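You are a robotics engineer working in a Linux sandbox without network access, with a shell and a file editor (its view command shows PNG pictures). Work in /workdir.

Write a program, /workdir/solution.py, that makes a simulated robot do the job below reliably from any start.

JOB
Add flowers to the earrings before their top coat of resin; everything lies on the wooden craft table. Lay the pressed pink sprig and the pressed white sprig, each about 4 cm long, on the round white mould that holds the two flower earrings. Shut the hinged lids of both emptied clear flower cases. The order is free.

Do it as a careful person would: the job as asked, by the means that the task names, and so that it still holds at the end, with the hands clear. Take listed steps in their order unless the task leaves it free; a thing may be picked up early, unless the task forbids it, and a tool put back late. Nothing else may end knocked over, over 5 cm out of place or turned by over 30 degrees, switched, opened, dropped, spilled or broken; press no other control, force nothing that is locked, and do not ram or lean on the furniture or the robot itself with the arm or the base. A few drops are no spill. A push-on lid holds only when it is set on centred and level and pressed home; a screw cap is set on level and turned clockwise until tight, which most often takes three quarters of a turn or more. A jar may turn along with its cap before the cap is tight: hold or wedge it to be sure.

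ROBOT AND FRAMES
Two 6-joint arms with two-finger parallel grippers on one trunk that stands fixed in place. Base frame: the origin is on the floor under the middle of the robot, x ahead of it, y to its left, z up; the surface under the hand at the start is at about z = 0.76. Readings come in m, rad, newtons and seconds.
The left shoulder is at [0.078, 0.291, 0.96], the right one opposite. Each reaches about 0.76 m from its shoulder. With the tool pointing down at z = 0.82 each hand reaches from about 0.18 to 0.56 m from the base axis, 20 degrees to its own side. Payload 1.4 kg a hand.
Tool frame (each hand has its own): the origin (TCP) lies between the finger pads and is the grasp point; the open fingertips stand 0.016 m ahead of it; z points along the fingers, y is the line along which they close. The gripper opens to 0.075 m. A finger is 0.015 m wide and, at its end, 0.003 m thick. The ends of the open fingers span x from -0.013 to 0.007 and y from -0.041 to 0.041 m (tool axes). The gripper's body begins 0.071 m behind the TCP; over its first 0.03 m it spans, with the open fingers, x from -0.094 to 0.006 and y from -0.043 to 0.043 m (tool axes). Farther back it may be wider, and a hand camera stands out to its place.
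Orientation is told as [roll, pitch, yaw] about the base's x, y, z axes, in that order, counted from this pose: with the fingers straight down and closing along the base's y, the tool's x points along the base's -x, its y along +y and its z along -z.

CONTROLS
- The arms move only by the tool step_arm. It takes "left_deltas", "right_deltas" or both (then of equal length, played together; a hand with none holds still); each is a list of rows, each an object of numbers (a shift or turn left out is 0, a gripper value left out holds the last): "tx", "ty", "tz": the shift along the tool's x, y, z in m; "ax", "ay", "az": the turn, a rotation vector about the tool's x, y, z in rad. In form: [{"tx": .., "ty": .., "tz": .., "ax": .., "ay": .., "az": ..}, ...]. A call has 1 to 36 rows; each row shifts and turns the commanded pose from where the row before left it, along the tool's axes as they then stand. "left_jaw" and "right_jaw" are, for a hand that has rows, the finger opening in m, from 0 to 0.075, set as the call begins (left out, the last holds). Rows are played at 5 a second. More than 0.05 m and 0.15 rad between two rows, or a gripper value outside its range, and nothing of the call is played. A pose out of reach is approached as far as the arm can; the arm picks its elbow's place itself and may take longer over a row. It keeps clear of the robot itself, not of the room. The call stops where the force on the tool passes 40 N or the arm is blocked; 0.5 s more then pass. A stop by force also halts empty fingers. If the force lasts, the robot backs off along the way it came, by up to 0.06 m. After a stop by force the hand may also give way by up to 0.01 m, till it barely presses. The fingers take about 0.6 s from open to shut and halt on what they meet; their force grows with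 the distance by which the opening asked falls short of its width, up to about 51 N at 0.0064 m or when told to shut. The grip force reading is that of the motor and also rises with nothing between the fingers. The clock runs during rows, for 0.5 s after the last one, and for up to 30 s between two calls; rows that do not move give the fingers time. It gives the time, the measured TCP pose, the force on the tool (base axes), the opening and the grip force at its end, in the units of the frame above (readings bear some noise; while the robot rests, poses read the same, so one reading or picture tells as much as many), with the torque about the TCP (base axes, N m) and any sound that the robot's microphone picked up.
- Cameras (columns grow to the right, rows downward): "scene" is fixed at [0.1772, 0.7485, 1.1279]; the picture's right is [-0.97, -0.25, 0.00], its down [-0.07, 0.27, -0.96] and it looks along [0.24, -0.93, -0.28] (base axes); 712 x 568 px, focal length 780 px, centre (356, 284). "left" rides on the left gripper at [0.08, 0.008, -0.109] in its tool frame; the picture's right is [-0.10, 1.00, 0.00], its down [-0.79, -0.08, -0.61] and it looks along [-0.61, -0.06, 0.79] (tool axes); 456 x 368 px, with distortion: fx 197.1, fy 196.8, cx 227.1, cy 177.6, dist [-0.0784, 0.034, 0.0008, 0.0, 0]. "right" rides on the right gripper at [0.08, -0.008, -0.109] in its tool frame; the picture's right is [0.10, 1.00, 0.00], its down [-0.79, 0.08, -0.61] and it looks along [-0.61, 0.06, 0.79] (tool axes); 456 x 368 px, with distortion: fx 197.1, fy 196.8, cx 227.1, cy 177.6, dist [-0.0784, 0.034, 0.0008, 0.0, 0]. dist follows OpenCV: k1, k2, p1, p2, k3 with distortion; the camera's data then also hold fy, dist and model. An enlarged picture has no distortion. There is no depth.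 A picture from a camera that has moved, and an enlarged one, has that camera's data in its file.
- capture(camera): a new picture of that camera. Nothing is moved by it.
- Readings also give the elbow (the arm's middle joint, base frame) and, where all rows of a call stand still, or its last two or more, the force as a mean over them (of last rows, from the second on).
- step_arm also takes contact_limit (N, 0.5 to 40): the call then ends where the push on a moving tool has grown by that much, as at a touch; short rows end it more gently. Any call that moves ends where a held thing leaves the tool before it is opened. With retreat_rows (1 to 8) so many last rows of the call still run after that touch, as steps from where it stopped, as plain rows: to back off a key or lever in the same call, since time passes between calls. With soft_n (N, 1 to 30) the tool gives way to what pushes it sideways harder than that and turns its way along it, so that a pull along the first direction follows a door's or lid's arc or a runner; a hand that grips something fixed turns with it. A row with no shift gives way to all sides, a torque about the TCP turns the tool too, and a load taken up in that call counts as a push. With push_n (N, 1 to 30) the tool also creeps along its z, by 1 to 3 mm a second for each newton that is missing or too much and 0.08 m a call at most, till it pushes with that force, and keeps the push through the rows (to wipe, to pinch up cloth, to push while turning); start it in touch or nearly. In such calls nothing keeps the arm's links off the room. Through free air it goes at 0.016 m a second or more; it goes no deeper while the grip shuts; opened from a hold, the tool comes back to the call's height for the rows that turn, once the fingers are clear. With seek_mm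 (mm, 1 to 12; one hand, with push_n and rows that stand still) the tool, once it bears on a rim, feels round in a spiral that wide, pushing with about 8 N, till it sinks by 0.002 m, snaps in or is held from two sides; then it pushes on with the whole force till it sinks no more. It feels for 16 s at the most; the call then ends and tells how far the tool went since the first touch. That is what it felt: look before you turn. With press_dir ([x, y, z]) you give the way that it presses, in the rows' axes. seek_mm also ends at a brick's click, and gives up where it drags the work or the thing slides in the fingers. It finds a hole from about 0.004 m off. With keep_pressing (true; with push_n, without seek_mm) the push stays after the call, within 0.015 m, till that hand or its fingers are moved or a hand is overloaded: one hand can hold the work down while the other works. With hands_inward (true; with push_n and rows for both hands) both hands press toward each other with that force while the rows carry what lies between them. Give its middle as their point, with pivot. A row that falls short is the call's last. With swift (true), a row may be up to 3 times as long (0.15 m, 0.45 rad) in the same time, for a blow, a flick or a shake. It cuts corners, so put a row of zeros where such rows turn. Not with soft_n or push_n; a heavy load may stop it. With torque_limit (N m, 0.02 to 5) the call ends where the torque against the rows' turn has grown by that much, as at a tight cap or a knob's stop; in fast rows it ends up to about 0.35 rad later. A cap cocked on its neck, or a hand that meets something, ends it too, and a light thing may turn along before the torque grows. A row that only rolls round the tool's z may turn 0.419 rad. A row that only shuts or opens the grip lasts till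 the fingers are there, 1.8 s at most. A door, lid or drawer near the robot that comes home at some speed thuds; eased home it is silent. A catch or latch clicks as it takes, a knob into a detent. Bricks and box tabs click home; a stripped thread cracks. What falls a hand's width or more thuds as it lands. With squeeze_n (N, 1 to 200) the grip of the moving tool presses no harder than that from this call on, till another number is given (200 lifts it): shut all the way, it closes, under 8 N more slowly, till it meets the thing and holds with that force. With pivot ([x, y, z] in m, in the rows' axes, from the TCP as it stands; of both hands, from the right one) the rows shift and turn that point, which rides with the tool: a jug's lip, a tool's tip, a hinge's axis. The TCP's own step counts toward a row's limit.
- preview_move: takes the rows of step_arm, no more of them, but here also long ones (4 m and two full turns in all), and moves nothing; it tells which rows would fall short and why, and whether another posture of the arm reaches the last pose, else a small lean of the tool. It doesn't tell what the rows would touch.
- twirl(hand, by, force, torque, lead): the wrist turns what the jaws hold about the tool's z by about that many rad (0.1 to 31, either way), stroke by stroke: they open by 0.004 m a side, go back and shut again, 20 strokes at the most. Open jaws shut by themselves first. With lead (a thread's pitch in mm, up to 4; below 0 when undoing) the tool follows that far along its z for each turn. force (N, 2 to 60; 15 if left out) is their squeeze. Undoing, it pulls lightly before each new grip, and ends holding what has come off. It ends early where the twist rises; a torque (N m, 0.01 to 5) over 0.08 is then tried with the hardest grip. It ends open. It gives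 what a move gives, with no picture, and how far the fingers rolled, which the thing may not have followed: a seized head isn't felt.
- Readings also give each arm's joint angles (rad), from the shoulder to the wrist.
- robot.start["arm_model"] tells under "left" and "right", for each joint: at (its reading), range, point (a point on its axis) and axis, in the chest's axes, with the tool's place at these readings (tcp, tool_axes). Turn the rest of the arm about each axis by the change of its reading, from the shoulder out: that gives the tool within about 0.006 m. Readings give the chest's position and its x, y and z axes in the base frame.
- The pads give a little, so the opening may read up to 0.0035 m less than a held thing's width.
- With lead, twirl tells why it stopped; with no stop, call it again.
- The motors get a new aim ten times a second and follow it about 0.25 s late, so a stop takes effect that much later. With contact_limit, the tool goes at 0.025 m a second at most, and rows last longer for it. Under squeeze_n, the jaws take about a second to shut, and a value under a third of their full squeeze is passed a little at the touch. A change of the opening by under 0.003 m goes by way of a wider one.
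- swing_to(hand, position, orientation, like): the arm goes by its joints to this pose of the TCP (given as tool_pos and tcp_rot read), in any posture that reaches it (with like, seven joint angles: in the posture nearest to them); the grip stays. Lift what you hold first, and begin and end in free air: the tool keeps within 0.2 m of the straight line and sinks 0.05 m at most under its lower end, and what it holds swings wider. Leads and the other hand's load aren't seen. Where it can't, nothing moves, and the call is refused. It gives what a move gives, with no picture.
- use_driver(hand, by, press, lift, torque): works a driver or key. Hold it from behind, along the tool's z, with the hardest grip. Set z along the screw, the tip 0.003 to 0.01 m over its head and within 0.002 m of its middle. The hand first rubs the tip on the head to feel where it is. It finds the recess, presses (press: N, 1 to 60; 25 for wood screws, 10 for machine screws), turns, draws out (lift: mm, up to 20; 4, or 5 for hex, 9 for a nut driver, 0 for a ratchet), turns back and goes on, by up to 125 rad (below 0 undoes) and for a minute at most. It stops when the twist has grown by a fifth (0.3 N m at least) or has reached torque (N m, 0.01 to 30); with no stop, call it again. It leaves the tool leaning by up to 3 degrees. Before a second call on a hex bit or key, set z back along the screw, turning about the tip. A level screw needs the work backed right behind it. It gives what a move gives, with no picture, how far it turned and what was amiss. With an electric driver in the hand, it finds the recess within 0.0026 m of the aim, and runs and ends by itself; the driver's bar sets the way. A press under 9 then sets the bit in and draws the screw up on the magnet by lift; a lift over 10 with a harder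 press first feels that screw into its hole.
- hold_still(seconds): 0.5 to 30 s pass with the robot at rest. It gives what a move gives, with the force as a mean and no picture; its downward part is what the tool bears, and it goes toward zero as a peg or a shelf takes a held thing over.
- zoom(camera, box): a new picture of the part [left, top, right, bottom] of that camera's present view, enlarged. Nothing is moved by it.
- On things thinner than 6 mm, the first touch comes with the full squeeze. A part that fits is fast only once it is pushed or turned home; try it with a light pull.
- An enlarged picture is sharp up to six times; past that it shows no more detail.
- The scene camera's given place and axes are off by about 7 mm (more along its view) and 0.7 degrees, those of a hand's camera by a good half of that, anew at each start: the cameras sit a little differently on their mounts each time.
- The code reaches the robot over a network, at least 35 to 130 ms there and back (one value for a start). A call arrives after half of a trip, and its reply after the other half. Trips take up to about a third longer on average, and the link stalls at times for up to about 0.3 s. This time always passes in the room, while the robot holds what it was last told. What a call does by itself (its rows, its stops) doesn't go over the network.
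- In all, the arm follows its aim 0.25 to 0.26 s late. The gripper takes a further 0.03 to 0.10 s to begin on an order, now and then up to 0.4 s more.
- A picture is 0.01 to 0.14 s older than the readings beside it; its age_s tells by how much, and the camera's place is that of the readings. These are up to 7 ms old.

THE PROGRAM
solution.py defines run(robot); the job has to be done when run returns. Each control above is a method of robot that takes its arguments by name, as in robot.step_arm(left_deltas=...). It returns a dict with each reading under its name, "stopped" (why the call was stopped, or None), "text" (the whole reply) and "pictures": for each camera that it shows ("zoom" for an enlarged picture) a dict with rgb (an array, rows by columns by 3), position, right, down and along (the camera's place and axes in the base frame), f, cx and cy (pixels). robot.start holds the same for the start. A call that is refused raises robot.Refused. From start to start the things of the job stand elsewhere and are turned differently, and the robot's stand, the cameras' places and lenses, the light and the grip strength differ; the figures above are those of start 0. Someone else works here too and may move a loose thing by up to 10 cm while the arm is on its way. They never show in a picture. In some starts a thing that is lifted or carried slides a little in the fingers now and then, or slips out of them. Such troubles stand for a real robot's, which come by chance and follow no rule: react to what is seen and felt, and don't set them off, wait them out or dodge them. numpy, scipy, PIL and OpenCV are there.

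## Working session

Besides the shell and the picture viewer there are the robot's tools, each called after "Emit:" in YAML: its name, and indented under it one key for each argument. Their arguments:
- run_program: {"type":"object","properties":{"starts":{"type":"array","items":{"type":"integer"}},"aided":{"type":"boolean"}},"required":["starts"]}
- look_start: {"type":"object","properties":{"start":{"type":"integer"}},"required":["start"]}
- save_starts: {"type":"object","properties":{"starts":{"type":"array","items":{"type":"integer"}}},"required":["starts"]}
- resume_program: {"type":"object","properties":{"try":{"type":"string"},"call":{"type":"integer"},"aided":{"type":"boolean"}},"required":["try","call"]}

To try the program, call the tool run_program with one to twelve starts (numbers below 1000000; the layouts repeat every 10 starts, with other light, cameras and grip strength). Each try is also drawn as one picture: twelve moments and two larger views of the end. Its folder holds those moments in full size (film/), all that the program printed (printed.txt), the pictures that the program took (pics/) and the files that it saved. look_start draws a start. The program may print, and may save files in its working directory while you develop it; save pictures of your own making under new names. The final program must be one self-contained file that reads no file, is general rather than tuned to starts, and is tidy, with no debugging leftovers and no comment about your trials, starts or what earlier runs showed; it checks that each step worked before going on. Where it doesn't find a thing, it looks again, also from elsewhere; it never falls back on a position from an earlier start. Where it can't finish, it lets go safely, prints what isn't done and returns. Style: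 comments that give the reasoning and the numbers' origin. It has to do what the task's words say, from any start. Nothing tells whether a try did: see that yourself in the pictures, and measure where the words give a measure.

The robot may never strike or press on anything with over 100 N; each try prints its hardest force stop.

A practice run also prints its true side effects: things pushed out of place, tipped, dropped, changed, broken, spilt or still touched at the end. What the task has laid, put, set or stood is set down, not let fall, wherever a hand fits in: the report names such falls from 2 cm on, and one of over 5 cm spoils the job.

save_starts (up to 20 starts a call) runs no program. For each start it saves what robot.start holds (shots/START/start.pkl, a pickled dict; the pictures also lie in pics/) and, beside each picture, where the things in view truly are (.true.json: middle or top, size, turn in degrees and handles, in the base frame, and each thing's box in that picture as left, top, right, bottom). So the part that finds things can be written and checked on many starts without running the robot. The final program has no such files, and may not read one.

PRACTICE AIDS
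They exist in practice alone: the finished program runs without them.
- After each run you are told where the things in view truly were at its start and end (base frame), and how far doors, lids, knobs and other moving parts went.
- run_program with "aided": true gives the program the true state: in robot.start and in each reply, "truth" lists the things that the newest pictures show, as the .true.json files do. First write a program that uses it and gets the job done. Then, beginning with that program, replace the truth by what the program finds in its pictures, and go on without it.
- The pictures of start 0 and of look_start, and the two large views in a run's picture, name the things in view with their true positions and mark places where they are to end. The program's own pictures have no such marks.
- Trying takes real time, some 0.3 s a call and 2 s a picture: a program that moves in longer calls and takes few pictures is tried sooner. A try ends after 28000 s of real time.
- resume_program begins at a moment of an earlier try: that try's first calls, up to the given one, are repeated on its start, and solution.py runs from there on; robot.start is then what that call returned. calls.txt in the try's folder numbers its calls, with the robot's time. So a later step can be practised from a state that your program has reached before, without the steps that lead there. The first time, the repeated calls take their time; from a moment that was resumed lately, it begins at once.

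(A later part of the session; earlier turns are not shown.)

View /workdir/pics/a.png

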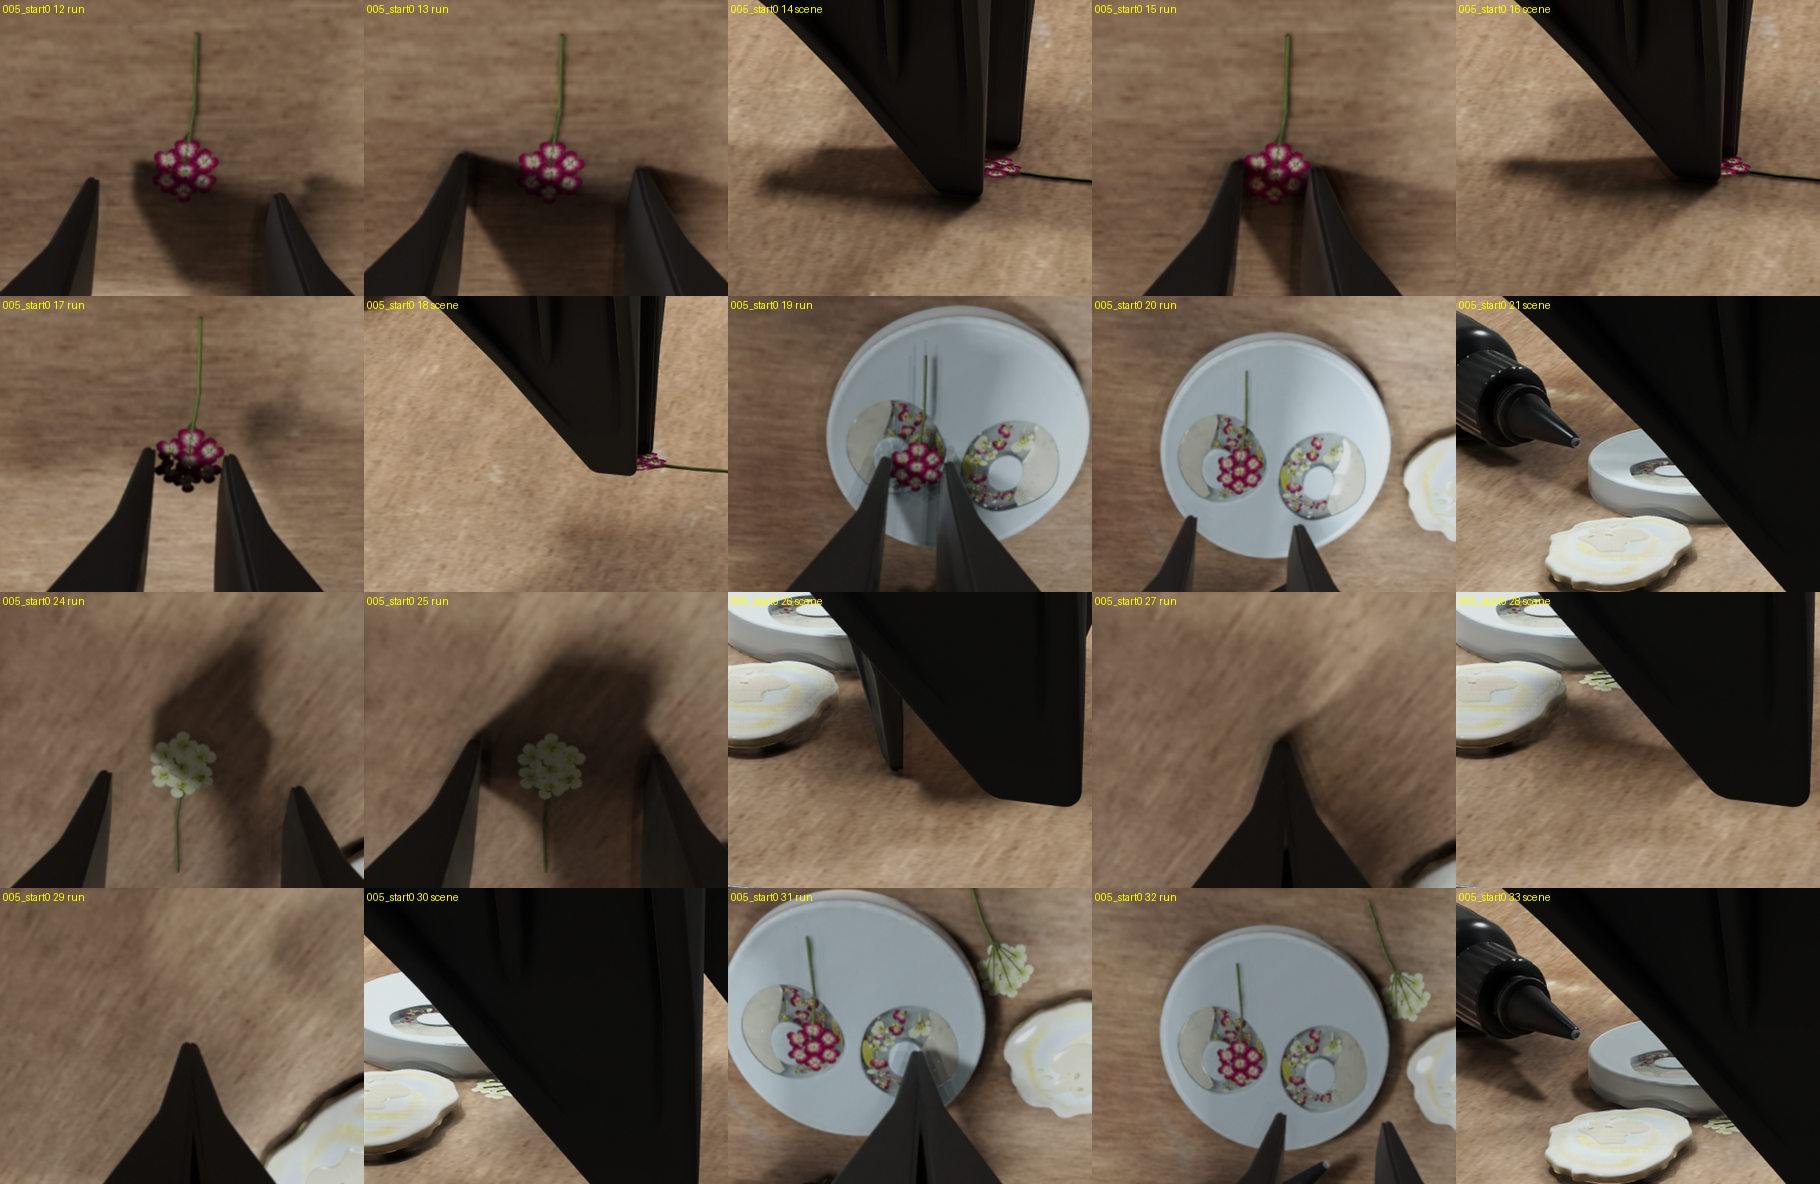

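```bash
cd /workdir && ls -la . src dev runs && cat src/a_geom.py
```

```text
.:
total 84
drwxr-xr-x  8 agent agent  4096 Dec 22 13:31 .
drwxr-xr-x 22 root  root   4096 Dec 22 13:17 ..
-rw-r--r--  1 agent agent   552 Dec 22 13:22 camtool.py
drwxr-xr-x  2 agent agent  4096 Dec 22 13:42 dev
drwxr-xr-x  2 agent agent  4096 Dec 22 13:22 pics
drwxr-xr-x 15 agent agent  4096 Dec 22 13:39 runs
-rw-r--r--  1 agent agent   685 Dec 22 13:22 sheet.py
drwxr-xr-x 22 agent agent  4096 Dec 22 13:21 shots
-rw-r--r--  1 agent agent 37868 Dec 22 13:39 solution.py
drwxr-xr-x  2 agent agent  4096 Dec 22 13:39 src
drwxr-xr-x  3 agent agent  4096 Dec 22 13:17 start0
-rw-r--r--  1 agent agent   694 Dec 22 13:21 summ.py

dev:
total 76
drwxr-xr-x 2 agent agent 4096 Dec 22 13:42 .
drwxr-xr-x 8 agent agent 4096 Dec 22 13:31 ..
-rw-r--r-- 1 agent agent 4027 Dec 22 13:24 ba0.py
-rw-r--r-- 1 agent agent 1870 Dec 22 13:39 devlog.py
-rw-r--r-- 1 agent agent 1242 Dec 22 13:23 e1.py
-rw-r--r-- 1 agent agent 1009 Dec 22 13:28 e2.py
-rw-r--r-- 1 agent agent 3317 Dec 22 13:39 e3.py
-rw-r--r-- 1 agent agent 2602 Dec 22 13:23 lib0.py
-rw-r--r-- 1 agent agent  945 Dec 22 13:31 off.py
-rw-r--r-- 1 agent agent 1292 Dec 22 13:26 t1.py
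-rw-r--r-- 1 agent agent  345 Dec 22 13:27 t2.py
-rw-r--r-- 1 agent agent 1696 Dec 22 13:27 t3.py
-rw-r--r-- 1 agent agent  120 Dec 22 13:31 t4.py
-rw-r--r-- 1 agent agent  484 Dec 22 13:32 t5.py
-rw-r--r-- 1 agent agent 1567 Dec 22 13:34 t6.py
-rw-r--r-- 1 agent agent  799 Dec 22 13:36 t7.py
-rw-r--r-- 1 agent agent 1086 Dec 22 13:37 t8.py
-rw-r--r-- 1 agent agent  461 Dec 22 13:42 vi.py
-rw-r--r-- 1 agent agent 1012 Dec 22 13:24 view.py

runs:
total 60
drwxr-xr-x 15 agent agent 4096 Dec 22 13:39 .
drwxr-xr-x  8 agent agent 4096 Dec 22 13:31 ..
drwxr-xr-x  4 agent agent 4096 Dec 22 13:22 002_start0
drwxr-xr-x  4 agent agent 4096 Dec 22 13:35 003_start0
drwxr-xr-x  4 agent agent 4096 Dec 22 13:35 003_start10
drwxr-xr-x  4 agent agent 4096 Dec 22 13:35 003_start3
drwxr-xr-x  4 agent agent 4096 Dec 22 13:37 004_start0
drwxr-xr-x  4 agent agent 4096 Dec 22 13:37 004_start1
drwxr-xr-x  4 agent agent 4096 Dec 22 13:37 004_start2
drwxr-xr-x  4 agent agent 4096 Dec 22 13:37 004_start3
drwxr-xr-x  4 agent agent 4096 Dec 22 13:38 004_start4
drwxr-xr-x  4 agent agent 4096 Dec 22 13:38 004_start5
drwxr-xr-x  4 agent agent 4096 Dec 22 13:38 004_start7
drwxr-xr-x  4 agent agent 4096 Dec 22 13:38 004_start9
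drwxr-xr-x  4 agent agent 4096 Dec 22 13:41 005_start0

src:
total 48
drwxr-xr-x 2 agent agent  4096 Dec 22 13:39 .
drwxr-xr-x 8 agent agent  4096 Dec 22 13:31 ..
-rw-r--r-- 1 agent agent 16806 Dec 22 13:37 a_geom.py
-rw-r--r-- 1 agent agent 11704 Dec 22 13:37 b_vision.py
-rw-r--r-- 1 agent agent  4171 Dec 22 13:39 c_arm.py
import cv2
import numpy as np
from scipy import ndimage
from scipy.optimize import least_squares, minimize

# ---------------------------------------------------------------- geometry

TABLE_Z = 0.76      # given; every height below is counted from this plane
TIP_AHEAD = 0.016   # given: the fingertips stand this far ahead of the TCP
JAW_OPEN = 0.075    # given: widest opening
UP = np.array([0.0, 0.0, 1.0])
FINGERS_DOWN = np.diag([-1.0, 1.0, -1.0])   # tool axes at zero roll, pitch, yaw


def turn(vector):
    """Rotation matrix of a rotation vector."""
    return cv2.Rodrigues(np.asarray(vector, float))[0]


def turn_vector(matrix):
    return cv2.Rodrigues(matrix)[0].ravel()


def heading(angle):
    """Level unit vector at that angle from the base's x."""
    return np.array([np.cos(angle), np.sin(angle), 0.0])


def wrap(angle):
    return (angle + np.pi) % (2 * np.pi) - np.pi


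def above(point, height):
    """The point straight over `point`, `height` above the table."""
    return np.array([point[0], point[1], TABLE_Z + height])


def apart(a, b):
    """Level distance between two points."""
    return float(np.hypot(a[0] - b[0], a[1] - b[1]))


def blur(image, sigma):
    return cv2.GaussianBlur(image, (0, 0), sigma)


def disc(radius):
    """Round structuring element, radius in pixels."""
    span = np.arange(-int(radius), int(radius) + 1)
    return (np.hypot(*np.meshgrid(span, span)) <= radius).astype(np.uint8)


def sample(image, pixels):
    """Bilinear values of a one-channel image at (column, row) places."""
    return ndimage.map_coordinates(image, [pixels[..., 1], pixels[..., 0]], order=1)


class View:
    """A picture, with its camera's place and axes (right, down, along)."""

    def __init__(self, picture):
        self.rgb = np.ascontiguousarray(picture["rgb"], np.uint8)
        self.focal = np.array([picture["f"], picture.get("fy", picture["f"])])
        # cx and cy count from the picture's corner, array indices from a pixel's middle.
        self.middle = np.array([picture["cx"], picture["cy"]]) - 0.5
        self.dist = np.array(picture.get("dist", np.zeros(5)), float)
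        self.place = np.array(picture["position"], float)
        axes = np.stack([picture[k] for k in ("right", "down", "along")], 1)
        left, _, right = np.linalg.svd(axes)    # the given axes are rounded
        self.axes = left @ right
        self.free = np.ones(self.rgb.shape[:2], np.uint8)   # not hidden by the hand

    def project(self, points):
        local = (points - self.place) @ self.axes
        # The clip keeps points beside or behind the camera out of the picture.
        flat = np.clip(local[..., :2] / np.maximum(local[..., 2:], 1e-4), -3, 3)
        x, y = flat[..., 0], flat[..., 1]
        k1, k2, p1, p2, k3 = self.dist
        r2 = x * x + y * y
        gain = 1 + r2 * (k1 + r2 * (k2 + r2 * k3))
        bent = np.stack([x * gain + 2 * p1 * x * y + p2 * (r2 + 2 * x * x),
                         y * gain + 2 * p2 * x * y + p1 * (r2 + 2 * y * y)], -1)
        return bent * self.focal + self.middle

    def rays(self, pixels):
        """Lines of sight in the camera's own axes."""
        lens = np.array([[self.focal[0], 0, self.middle[0]],
                         [0, self.focal[1], self.middle[1]], [0, 0, 1]])
        flat = cv2.undistortPoints(np.array(pixels, float).reshape(-1, 1, 2), lens, self.dist)
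        return np.c_[flat.reshape(-1, 2), np.ones(len(flat))]


def meet_level(place, directions, z):
    """Where lines from `place` meet the level plane at z."""
    return place + directions * ((z - place[2]) / directions[..., 2:])


class Plan:
    """A view redrawn to scale, as seen from straight above, for one height.

    Rows run along `yaw` (the base's x if 0), columns a quarter turn left of it.
    """

    def __init__(self, view, centre, half, cell, yaw=0.0):
        span = np.arange(-round(half / cell), round(half / cell) + 1) * cell
        self.cell = cell
        self.points = (centre + span[:, None, None] * heading(yaw)
                       + span[None, :, None] * heading(yaw + np.pi / 2))
        self.pixels = view.project(self.points).astype(np.float32)
        self.rgb = self.redraw(view.rgb)
        self.seen = cv2.remap(view.free, self.pixels, None, cv2.INTER_NEAREST) > 0

    def redraw(self, image):
        return cv2.remap(image, self.pixels, None, cv2.INTER_LINEAR,
                         borderMode=cv2.BORDER_REPLICATE)

    def point(self, row, column):
        corner = self.points[0, 0]
        return (corner + np.multiply.outer(row, self.points[1, 0] - corner)
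                + np.multiply.outer(column, self.points[0, 1] - corner))


# -------------------------------------------------------------- kinematics

class Chain:
    """One arm's joints, from robot.start["arm_model"], with its own errors.

    The motors read a few degrees off the true joint angles and the camera sits
    a few millimetres off its given place. `errors` holds what calibrate() finds.
    """

    # Expected size of each error, from the robot's description: five joint
    # offsets (rad), the shoulder's sag (rad per m of reach), then the camera's
    # shift (m) and turn (rad) on its mount.
    ERROR_SIZES = np.array([0.02, 0.02, 0.06, 0.04, 0.05, 0.025,
                            0.004, 0.004, 0.005, 0.005, 0.005, 0.005])

    def __init__(self, start, side):
        model = start["arm_model"][side]
        chest, chest_axes = np.array(start["chest position"]), np.array(start["chest axes"])
        self.rest = np.array(model["at"])
        self.limits = np.array(model["range"])
        self.axes = np.array(model["axis"]) @ chest_axes
        self.points = chest + np.array(model["point"]) @ chest_axes
        self.tcp = chest + np.array(model["tcp"]) @ chest_axes
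        self.tool_axes = (np.array(model["tool_axes"]) @ chest_axes).T
        self.errors = np.zeros(len(self.ERROR_SIZES))

    def forward(self, angles):
        """TCP, tool axes and Jacobian at these joint angles."""
        rotation, shift, axes, points = np.eye(3), np.zeros(3), [], []
        for axis, point, change in zip(self.axes, self.points, angles - self.rest):
            axes.append(rotation @ axis)
            points.append(rotation @ point + shift)
            rotation = rotation @ turn(axis * change)
            shift = points[-1] - rotation @ point
        tcp = rotation @ self.tcp + shift
        jacobian = np.c_[np.cross(axes, tcp - np.array(points)), axes].T
        return tcp, rotation @ self.tool_axes, jacobian

    def inverse(self, tcp, tool_axes):
        """Joint angles for a pose, and whether they reach it with room to spare."""
        angles = self.rest.copy()
        for _ in range(40):
            at, axes, jacobian = self.forward(angles)
            miss = np.r_[tcp - at, turn_vector(tool_axes @ axes.T)]
            if np.abs(miss).max() < 1e-4:
                break
            step = np.linalg.solve(jacobian.T @ jacobian + 1e-5 * np.eye(7), jacobian.T @ miss)
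            step *= min(1.0, 0.4 / np.abs(step).max())
            angles = np.clip(angles + step, *self.limits.T)
        # 0.08 rad from each stop leaves room for corrections; the elbow keeps
        # 0.25 rad, since a stretched arm can no longer move along itself.
        spare = np.minimum(angles - self.limits[:, 0], self.limits[:, 1] - angles)
        roomy = np.all(spare >= [0.08, 0.08, 0, 0.25, 0.08, 0.08, 0.08])
        return angles, bool(np.abs(miss).max() < 1e-3 and roomy)

    def slack(self, angles):
        """True joint angles less the read ones.

        The first joint's offset only turns this arm's whole picture of the
        table, which does no harm as each arm works from its own camera.
        """
        shoulder, elbow, *wrist, sag = self.errors[:6]
        reach = apart(self.forward(angles)[0], self.points[0])
        return np.array([0, shoulder + sag * reach, 0, elbow, *wrist])

    def correction(self, angles):
        """Turn and shift that carry a pose as read into the true pose."""
        read, read_axes, _ = self.forward(angles)
        true, true_axes, _ = self.forward(angles + self.slack(angles))
        rotation = true_axes @ read_axes.T
        return rotation, true - rotation @ read

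    def true_camera(self, angles, place, axes):
        """The hand camera's true place and axes, from those given with a picture."""
        tool_axes = self.forward(angles)[1]
        rotation, shift = self.correction(angles)
        return (rotation @ (place + tool_axes @ self.errors[6:9]) + shift,
                rotation @ turn(tool_axes @ self.errors[9:]) @ axes)

    def order_for(self, tcp, tool_axes):
        """The pose to command so that the tool truly gets to this one."""
        angles = self.inverse(tcp, tool_axes)[0]
        rotation, shift = self.correction(angles - self.slack(angles))
        return rotation.T @ (tcp - shift), rotation.T @ tool_axes


def read_pose(reply, side):
    roll, pitch, yaw = reply[side + "_tcp_rot"]
    axes = turn([0, 0, yaw]) @ turn([0, pitch, 0]) @ turn([roll, 0, 0]) @ FINGERS_DOWN
    return np.array(reply[side + "_tool_pos"], float), axes


class HandView(View):
    """A picture of a hand camera; `settle` corrects its place by the calibration."""

    def __init__(self, picture, reply, side):
        super().__init__(picture)
        self.given = self.place, self.axes
        self.angles = np.array(reply[side + "_joint angles"])
        self.jaw = reply[side + "_width"]
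        tcp, tool_axes = read_pose(reply, side)
        self.mount = tool_axes.T @ (self.place - tcp), tool_axes.T @ self.axes

    def project_tool(self, points, errors):
        """Pixels of points given in the tool's frame."""
        local = (points - self.mount[0] - errors[6:9]) @ turn(errors[9:]) @ self.mount[1]
        return self.project(self.place + local @ self.axes.T)

    def settle(self, chain):
        self.place, self.axes = chain.true_camera(self.angles, *self.given)
        # Mask the fingers (wedges, measured in enlarged pictures) and the body.
        self.free[:] = 1
        wedge = np.array([[0.006, -0.001, 0.017], [0.006, 0.004, 0.017],
                          [-0.009, -0.001, 0.017], [-0.009, 0.004, 0.017],
                          [0.008, 0.030, -0.058], [-0.094, 0.030, -0.058],
                          [0.008, -0.001, -0.071], [-0.094, -0.001, -0.058]])
        body = np.array([[x, y, z] for x in (0.008, -0.094) for y in (-0.07, 0.07)
                         for z in (-0.056, -0.15)])
        fingers = [(wedge + [0, self.jaw / 2, 0]) * [1, sign, 1] for sign in (-1, 1)]
        for part in fingers + [body]:
            corners = np.round(self.project_tool(part, chain.errors)).astype(np.int32)
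            cv2.fillConvexPoly(self.free, cv2.convexHull(corners), 0)
        return self


# ------------------------------------------------------------- calibration

def log_colour(rgb):
    """Logarithms turn lighting and colour cast into offsets; 8 tames dark noise."""
    return np.log(rgb.astype(np.float32) + 8)


def bare_wood(plan):
    """Where a plan shows the table: the hue of most of it, and not black."""
    colour = blur(log_colour(plan.rgb), 0.001 / plan.cell)
    warmth, light = colour[..., 0] - colour[..., 2], colour[..., 0]
    if not plan.seen.any():
        return plan.seen
    usual_warmth, usual_light = (np.percentile(v[plan.seen], 60) for v in (warmth, light))
    return plan.seen & (warmth > 0.45 * usual_warmth) & (light > usual_light - 1.2)


def grain_marks(view):
    """Recognisable spots of the wood grain: lines of sight and SIFT descriptors."""
    height = view.place[2] - TABLE_Z
    # Row 80 is the middle of the part of the picture that the hand leaves free.
    sight = view.rays([[view.middle[0], 80]])[0] @ view.axes.T
    plan = Plan(view, meet_level(view.place, sight, TABLE_Z), 0.9 * height, 0.001)
    grey = log_colour(view.rgb).mean(2)
    grain = np.clip(128 + 700 * plan.redraw(grey - blur(grey, 8)), 0, 255).astype(np.uint8)
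    mask = cv2.erode(bare_wood(plan).astype(np.uint8), disc(8))
    sift = cv2.SIFT_create(contrastThreshold=0.02, edgeThreshold=15)
    spots = sorted(sift.detect(grain, mask), key=lambda spot: -spot.response)[:1500]
    if len(spots) < 20:
        return None
    spots, descriptors = sift.compute(grain, spots)
    columns, rows = np.array([spot.pt for spot in spots]).T
    points = plan.point(rows, columns)
    return points, (points - view.place) @ view.axes, descriptors


def shared_marks(first, second):
    """Lines of sight, in each of two views, to up to 80 spots that both show."""
    pairs = np.array([(best.queryIdx, best.trainIdx) for best, other
                      in cv2.BFMatcher().knnMatch(first[2], second[2], k=2)
                      if best.distance < 0.8 * other.distance], int).reshape(-1, 2)
    # 6 degrees of error at 0.3 m, in both views, part a spot by 0.06 m at most.
    pairs = pairs[np.linalg.norm(first[0][pairs[:, 0]] - second[0][pairs[:, 1]], axis=1) < 0.06]
    if len(pairs) < 15:
        return None
    _, fits = cv2.findHomography(1000 * first[0][pairs[:, 0], :2],
                                 1000 * second[0][pairs[:, 1], :2], cv2.RANSAC, 1.5)
    if fits is None or fits.sum() < 15:
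        return None
    pairs = pairs[fits.ravel() > 0][:80]
    return first[1][pairs[:, 0]], second[1][pairs[:, 1]]


def fingertip_corners(jaw):
    """The corner of each fingertip that stands highest in the hand's picture."""
    return np.array([[0.0055, sign * (jaw / 2 + 0.002), TIP_AHEAD] for sign in (-1, 1)])


def find_fingertips(view):
    """Pixels of those corners, dark against the wood, or None."""
    red = blur(view.rgb[..., 0].astype(np.float32), 1.0)
    expected = view.project_tool(fingertip_corners(view.jaw), 0 * Chain.ERROR_SIZES)
    reach = int(0.1 * view.focal[0])    # 14 mm at the tips: three times the mount's error
    found = []
    for column, row in expected.astype(int):
        left, top = max(column - reach, 0), max(row - reach, 0)
        window = red[top:row + 2 * reach, left:column + reach]
        dark, light = np.percentile(window, 3), np.median(window[:reach])
        labels, count = ndimage.label(window < 0.6 * dark + 0.4 * light)
        if count == 0 or light < 1.8 * dark:
            return None
        rows, columns = np.nonzero(labels == 1 + np.argmax(np.bincount(labels.ravel())[1:]))
        if rows.min() == 0:
            return None
        found.append([left + columns[rows <= rows.min() + 2].mean(), top + rows.min() - 1.0])
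    return np.array(found)


def calibrate(chain, views, tip_view):
    """Fit the chain's errors; True if the pictures bear the result out.

    The table is flat, so the lines of sight to one spot of grain must meet on
    it from every pose. That gives the hand's true tilt and height. Where the
    fingertips show in the picture ties the camera to the fingers.
    """
    marks = [grain_marks(view) for view in views]
    links = [(i, j, shared_marks(marks[i], marks[j])) for i in range(len(views))
             for j in range(i) if marks[i] and marks[j]]
    links = [link for link in links if link[2]]
    tips = find_fingertips(tip_view)
    if len(links) < len(views) or tips is None:
        return False
    count = len(chain.ERROR_SIZES)
    play = np.array([0.001] * 3 + [0.003] * 3)   # backlash lets each pose differ by this

    def misfit(unknowns):
        chain.errors = unknowns[:count] * chain.ERROR_SIZES
        cameras = []
        for view, own in zip(views, unknowns[count:].reshape(-1, 6) * play):
            place, axes = chain.true_camera(view.angles, *view.given)
            cameras.append((place + own[:3], turn(own[3:]) @ axes))
        gaps = []
        for i, j, (rays_i, rays_j) in links:
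            # Carried from one picture over the table into the other: a gap taken
            # in metres would reward a fit that shrinks the whole scene.
            spots = meet_level(cameras[i][0], rays_i @ cameras[i][1].T, TABLE_Z)
            local = (spots - cameras[j][0]) @ cameras[j][1]
            gaps.append(local[:, :2] / local[:, 2:] - rays_j[:, :2] / rays_j[:, 2:])
        tip_gaps = tip_view.project_tool(fingertip_corners(tip_view.jaw), chain.errors) - tips
        # In units of what each is good to: half a pixel for a spot, 1.5 px for a tip.
        return np.r_[unknowns, tip_gaps.ravel() / 1.5, np.vstack(gaps).ravel() / 0.0025]

    fit = least_squares(misfit, np.zeros(count + 6 * len(views)), max_nfev=12)
    gaps = misfit(fit.x)[len(fit.x):]
    for view in views:
        view.settle(chain)
    note("calib", len(links), np.round(fit.x[:count], 1), np.round(gaps[:4], 1), np.std(gaps[4:]).round(2), np.std(fit.x[count:]).round(2))  # DEV
    return bool(np.abs(gaps[:4]).max() < 4 and np.std(gaps[4:]) < 2)
```

```bash
cd /workdir && cat src/b_vision.py src/c_arm.py
```

```text
# ---------------------------------------------------------- finding things
# The sizes of the things were measured in enlarged pictures drawn to scale.

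HEAD_RADIUS = 0.0085    # a sprig's flower head
STEM_END = 0.034        # from the head's middle to the end of the stem
SPRIG_HEIGHT = 0.001    # of its middle, lying on the table
MOULD_RADIUS, MOULD_HEIGHT = 0.040, 0.011
CASE_DEPTH, CASE_WIDTH, CASE_HEIGHT = 0.0566, 0.0764, 0.014     # between its edge lines
HINGE_BACK, HINGE_HEIGHT = 0.030, 0.015     # from the case's middle, from the table
LID_LENGTH = 0.0585                         # from the hinge to the free edge


def whole_plan(view, height):
    """A 1 mm plan of all that a view shows sharply, at that height over the table."""
    sight = view.rays([[view.rgb.shape[1] / 2, view.rgb.shape[0] * 0.4]])[0] @ view.axes.T
    half = (view.place[2] - TABLE_Z) * min(1.1, 0.6 * view.rgb.shape[1] / view.focal[0])
    return Plan(view, meet_level(view.place, sight, TABLE_Z + height), half, 0.001)


def around(image, radius, count):
    """For each pixel, the image's values at `count` places on a circle round it."""
    angles = np.arange(count) * 2 * np.pi / count
    shifts = np.round(radius * np.c_[np.cos(angles), np.sin(angles)]).astype(int)
    return np.stack([np.roll(image, shift, (0, 1)) for shift in shifts])


def peaks(score, least, spacing):
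    """Rows and columns of the local maxima over `least`, the best first."""
    tops = np.argwhere((score >= ndimage.maximum_filter(score, spacing)) & (score > least))
    return sorted(map(tuple, tops), key=lambda top: -score[top])


def greenness(rgb):
    """Near zero for wood and for grey, above it for stems, far below for pink."""
    colour = log_colour(rgb)
    return colour[..., 1] - (colour[..., 0] + colour[..., 2]) / 2


def petal_hue(rgb, colour):
    """A hue that is higher on a sprig's head of that colour than on the wood."""
    if colour == "pink":
        return -greenness(rgb)
    return log_colour(rgb[..., 1]) - log_colour(rgb[..., 0])


def head_candidates(plan, colour):
    """Round spots of a head's size and hue on bare wood, as (contrast, place)."""
    cell = plan.cell
    hue = blur(petal_hue(plan.rgb, colour), 0.0015 / cell)
    inner, outer = 0.5 * HEAD_RADIUS / cell, 1.5 * HEAD_RADIUS / cell
    # The fourth lowest of 12 sides: the stem or a neighbour may spoil three.
    score = np.sort(around(hue, inner, 12) - around(hue, outer, 12), 0)[3]
    light = blur(log_colour(plan.rgb[..., 0]), 0.003 / cell)
    # Black things are grey in hue too, but a head is about as light as the wood.
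    score[light < np.median(around(light, outer, 12), 0) - 0.45] = 0
    score[around(bare_wood(plan), outer, 12).mean(0) < 0.6] = 0
    score[~around(plan.seen, HEAD_RADIUS / cell, 12).all(0)] = 0
    score = blur(score, 0.001 / cell)
    return [(score[top], plan.point(*top)) for top in peaks(score, 0.06, int(0.02 / cell))]


def stem_direction(view, head):
    """Angle of the green line that leaves a head, and how clearly it shows."""
    plan = Plan(view, head, STEM_END + 0.004, 0.0003)
    green = blur(greenness(plan.rgb), 1.5)
    angles = np.radians(np.arange(0.0, 360.0))
    along = np.stack([np.sin(angles), np.cos(angles)], -1)[:, None]     # (column, row)
    across = along[..., ::-1] * [1, -1] * 0.002 / plan.cell
    radii = np.linspace(HEAD_RADIUS + 0.003, STEM_END - 0.003, 20)[:, None] / plan.cell
    line = len(green) // 2 + along * radii
    ridge = sample(green, line) - np.maximum(sample(green, line + across),
                                             sample(green, line - across))
    score = np.median(ridge * sample(plan.seen.astype(np.float32), line), 1)
    return angles[np.argmax(score)], score.max()


class Sprig:
    def __init__(self, head, stem):
        self.head, self.stem = head, stem   # the head's middle; the stem's angle from it


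def find_sprig(view, near, colour, within):
    """The sprig on the table within that distance of `near`, in an enlarged view."""
    plan = Plan(view, above(near, SPRIG_HEIGHT), within + 0.02, 0.0005)
    hue = blur(petal_hue(plan.rgb, colour), 2.5)
    for contrast, head in head_candidates(plan, colour):
        distance = np.linalg.norm(plan.points - head, axis=2)
        wood = np.median(hue[(distance > 0.012) & (distance < 0.016)])
        petals = (distance < 0.012) & (hue > wood + contrast / 2) & plan.seen
        if contrast < 0.08 or not petals.any():
            continue
        head = plan.points[petals].mean(0)
        stem, clearness = stem_direction(view, head)
        note("sprig", colour, head.round(4), round(float(contrast), 3), round(np.degrees(stem)), round(float(clearness), 3))  # DEV
        if clearness > 0.025:   # the wood's scuffs have no stem
            return Sprig(head, stem)
    return None


def whiteness(plan):
    """Where a plan shows something white or pale grey: less warm than wood, not dark."""
    colour = blur(log_colour(plan.rgb), 1.0)
    wood = bare_wood(plan)
    if not wood.any():
        return wood
    warmth, blue = colour[..., 0] - colour[..., 2], colour[..., 2]
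    return plan.seen & (warmth < 0.5 * np.median(warmth[wood])) & (blue > np.median(blue[wood]))


def find_mould(view):
    """(share of its rim that is seen, middle of its top) of the white mould, or None.

    Its size tells it from the palette, the teardrop mould and the trinket dish.
    At half its height the outline of top and side is centred on its axis.
    """
    plan = whole_plan(view, MOULD_HEIGHT / 2)
    white = blur(whiteness(plan).astype(np.float32), 1.5)
    radius = MOULD_RADIUS / plan.cell
    score = (around(white, radius - 3, 36) * around(plan.seen * (1 - white), radius + 4, 36)).mean(0)
    top = np.unravel_index(np.argmax(blur(score, 1.0)), score.shape)
    middle = plan.point(*top)
    inside = np.linalg.norm(plan.points - middle, axis=2) < MOULD_RADIUS
    if score[top] < 0.55 or white[inside & plan.seen].mean() < 0.65:
        return None
    return score[top], above(middle, MOULD_HEIGHT)


class Case:
    """A clear case: its middle, the angle from there to its hinge, its lid's angle."""

    def __init__(self, middle, yaw, lid=None):
        self.middle, self.yaw, self.lid = above(middle, 0), yaw, lid
        self.back, self.side = heading(yaw), heading(yaw + np.pi / 2)
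        self.hinge = self.middle + HINGE_BACK * self.back + HINGE_HEIGHT * UP

    def on_lid(self, angle, radius):
        """Point on the lid's middle line, with the lid that far open."""
        return self.hinge + radius * (np.sin(angle) * UP - np.cos(angle) * self.back)

    def frame(self, near, far):
        """Points along the four sides of a rectangle as wide as the case."""
        steps = np.linspace(0.08, 0.92, 24)[:, None]    # the corners are rounded
        half = self.side * CASE_WIDTH / 2
        corners = [near - half, far - half, far + half, near + half, near - half]
        return np.array([a + steps * (b - a) for a, b in zip(corners, corners[1:])])

    def body_lines(self):
        reach = self.back * CASE_DEPTH / 2
        return np.vstack([self.frame(self.middle + z * UP - reach, self.middle + z * UP + reach)
                          for z in (0.001, CASE_HEIGHT - 0.0005)])

    def lid_lines(self, angle):
        """The lid's three free sides."""
        return self.frame(self.on_lid(angle, 0.002), self.on_lid(angle, LID_LENGTH))[:3]


def edge_lines(view, distance):
    """0 to 1: thin lines that are greyer than the wood, as clear plastic's edges are."""
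    colour = log_colour(view.rgb)
    cool = blur(colour[..., 2] - colour[..., 0], 0.7)
    width = max(2.5, 0.003 * view.focal[0] / distance)  # wider things are no such line
    lines = cv2.morphologyEx(cool, cv2.MORPH_TOPHAT, disc(width))
    return np.clip((lines - np.median(lines)) / 0.2, 0, 1) * view.free


def case_candidates(view):
    """Rectangles of a case's size, at any angle, as (strength, case)."""
    centre = whole_plan(view, CASE_HEIGHT / 2)
    count = len(centre.points) // 2
    middle = centre.points[count, count]
    lines = edge_lines(view, np.linalg.norm(middle - view.place))
    deep, wide = round(500 * CASE_DEPTH), round(500 * CASE_WIDTH)   # half sides, in cells
    found = []
    for yaw in np.radians(np.arange(-90, 90, 5)):
        plan = Plan(view, middle, count * 0.001, 0.001, yaw)
        flat = blur(plan.redraw(lines) * plan.seen, 2.0)    # takes in both rim and floor
        long_sides, short_sides = cv2.blur(flat, (2 * wide, 1)), cv2.blur(flat, (1, 2 * deep))
        score = np.min([np.roll(long_sides, deep, 0), np.roll(long_sides, -deep, 0),
                        np.roll(short_sides, wide, 1), np.roll(short_sides, -wide, 1)], 0)
        score -= cv2.blur(flat, (wide, deep))               # a case is empty inside
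        found += [(score[top], Case(plan.point(*top), yaw)) for top in peaks(score, 0.08, 31)]
    return distinct(found, lambda case: case.middle, 0.03)


def distinct(scored, place_of, spacing):
    """Of (score, thing) pairs the best first, less those that repeat a better one."""
    kept = []
    for score, thing in sorted(scored, key=lambda pair: -pair[0]):
        if all(apart(place_of(thing), place_of(other)) > spacing for _, other in kept):
            kept.append((score, thing))
    return kept


def line_strength(view, lines, points):
    """Mean of `lines` along each row of points, over those that the view shows."""
    pixels = view.project(points)
    seen = sample(view.free, pixels) > 0
    return (sample(lines, pixels) * seen).sum(-1) / np.maximum(seen.sum(-1), 8)


def fit_case(view, guess):
    """The case near `guess` with its lid's angle, from an enlarged view, or None."""
    distance = np.linalg.norm(guess.middle - view.place)
    lines = edge_lines(view, distance)
    per_mm = 0.001 * view.focal[0] / distance

    def moved(change):      # mm, mm, degrees
        return Case(guess.middle + np.r_[change[:2], 0] / 1000, guess.yaw + np.radians(change[2]))

    def weakness(change, image):
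        return -np.sqrt(line_strength(view, image, moved(change).body_lines())).mean()

    rough, fine = blur(lines, 1.5 * per_mm), blur(lines, 0.4 * per_mm)
    grid = [(x, y, a) for x in range(-12, 13, 2) for y in range(-12, 13, 3) for a in (-5, 0, 5)]
    change = np.array(min(grid, key=lambda c: weakness(c, rough)), float)
    for image in (rough, fine):
        simplex = change + np.vstack([np.zeros(3), 1.5 * np.eye(3)])
        change = minimize(weakness, change, (image,), "Nelder-Mead",
                          options={"initial_simplex": simplex, "xatol": 0.05}).x
    body = moved(change)
    sides = line_strength(view, fine, body.body_lines())
    # The lid is sought among the lines that the body leaves unexplained, on either
    # long side. A shut lid lies on the rim, so it leaves none.
    rest = fine.copy()
    for line in np.round(view.project(body.body_lines())).astype(np.int32):
        cv2.polylines(rest, [line], False, 0, max(2, round(2.5 * per_mm)))
    angles = np.radians(np.arange(2.0, 131.0))
    lids = []
    for yaw in (body.yaw, body.yaw + np.pi):
        case = Case(body.middle, yaw)
        scores = line_strength(view, rest, np.array([case.lid_lines(a) for a in angles]))
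        scores = scores @ [0.25, 0.5, 0.25]
        lids.append((scores.max(), wrap(yaw), angles[np.argmax(scores)]))
    strength, yaw, lid = max(lids)
    note("case", body.middle.round(4), sides.round(2), [(round(float(s), 2), round(np.degrees(y), 1), round(np.degrees(a))) for s, y, a in lids])  # DEV
    if np.sort(sides)[1] < 0.25:
        return None
    return Case(body.middle, yaw, lid) if strength > 0.2 else Case(body.middle, body.yaw, 0.0)


# ------------------------------------------------------------------ motion

def tool_axes_for(yaw, lean=0.0, toward=0.0):
    """Fingers down, turned by `yaw`, their tips leaning by `lean` toward that angle."""
    return turn(-lean * heading(toward + np.pi / 2)) @ turn(yaw * UP) @ FINGERS_DOWN


class Arm:
    """Moves one hand and takes its pictures.

    Places are true ones, of the point midway between the fingertips' ends.
    """

    def __init__(self, robot, side):
        self.robot, self.side = robot, side
        self.chain = Chain(robot.start, side)
        self.reply = robot.start
        self.order = read_pose(robot.start, side)   # rows add to the last ordered pose

    def reading(self, name):
        return self.reply[f"{self.side}_{name}"]

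    def pose(self):
        """True place of the fingertips and true tool axes."""
        tcp, axes = read_pose(self.reply, self.side)
        rotation, shift = self.chain.correction(np.array(self.reading("joint angles")))
        return rotation @ (tcp + TIP_AHEAD * axes[:, 2]) + shift, rotation @ axes

    def reaches(self, tip, axes):
        return self.chain.inverse(tip - TIP_AHEAD * axes[:, 2], axes)[1]

    def outward(self, point):
        """Angle from this arm's base to a point."""
        away = point - self.chain.points[0]
        return np.arctan2(away[1], away[0])

    def play(self, rows, jaw=None, **options):
        """Play rows; False if they were cut short."""
        if jaw is not None:
            options[self.side + "_jaw"] = jaw
        for first in range(0, len(rows), 36):
            options[self.side + "_deltas"] = rows[first:first + 36]
            self.reply = self.robot.step_arm(**options)
            log_move(self)  # DEV
            if self.reply["stopped"] or "out of reach" in self.reply["text"]:
                self.order = read_pose(self.reply, self.side)   # the robot does the same
                return False
        return True

    def follow(self, poses, pace=0.03, **options):
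        """Go through (tip, axes) poses in straight lines, `pace` m a row."""
        rows = []
        for tip, axes in poses:
            goal, goal_axes = self.chain.order_for(tip - TIP_AHEAD * axes[:, 2], axes)
            at, now = self.order
            spin = turn_vector(now.T @ goal_axes)
            count = int(max(np.linalg.norm(goal - at) / pace, np.linalg.norm(spin) / 0.14)) + 1
            for _ in range(count):
                values = np.r_[now.T @ (goal - at), spin] / count
                rows.append(dict(zip(("tx", "ty", "tz", "ax", "ay", "az"), map(float, values))))
                now = now @ turn(spin / count)
            self.order = goal, goal_axes
        return self.play(rows, **options)

    def move(self, tip, axes, **options):
        return self.follow([(tip, axes)], **options)

    def wait(self, rows, **options):
        return self.play([{}] * rows, **options)

    def look(self, box=None):
        """A picture of the hand's camera, or of that part of it enlarged."""
        if box is None:
            picture = self.robot.capture(camera=self.side)["pictures"][self.side]
        else:
            picture = self.robot.zoom(camera=self.side, box=box)["pictures"]["zoom"]
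        log_picture(self, picture)  # DEV
        return HandView(picture, self.reply, self.side).settle(self.chain)

    def look_at(self, point, radius):
        """An enlarged picture of what lies within `radius` of a point."""
        lens = HandView(self.robot.start["pictures"][self.side], self.robot.start, self.side)
        tip, axes = self.pose()
        local = axes.T @ (point - tip) + [0, 0, TIP_AHEAD]
        pixels = lens.project_tool(local + radius * np.vstack([np.eye(3), -np.eye(3)]),
                                   self.chain.errors)
        size = np.array(lens.rgb.shape[1::-1])
        # The box keeps the picture's shape, stays inside it and enlarges up to 6 times.
        half = size * np.clip((np.ptp(pixels, axis=0) / size).max(), 1 / 6, 1) / 2
        middle = np.clip((pixels.min(0) + pixels.max(0)) / 2, half, size - half)
        return self.look([int(edge) for edge in np.r_[middle - half, middle + half]])
```

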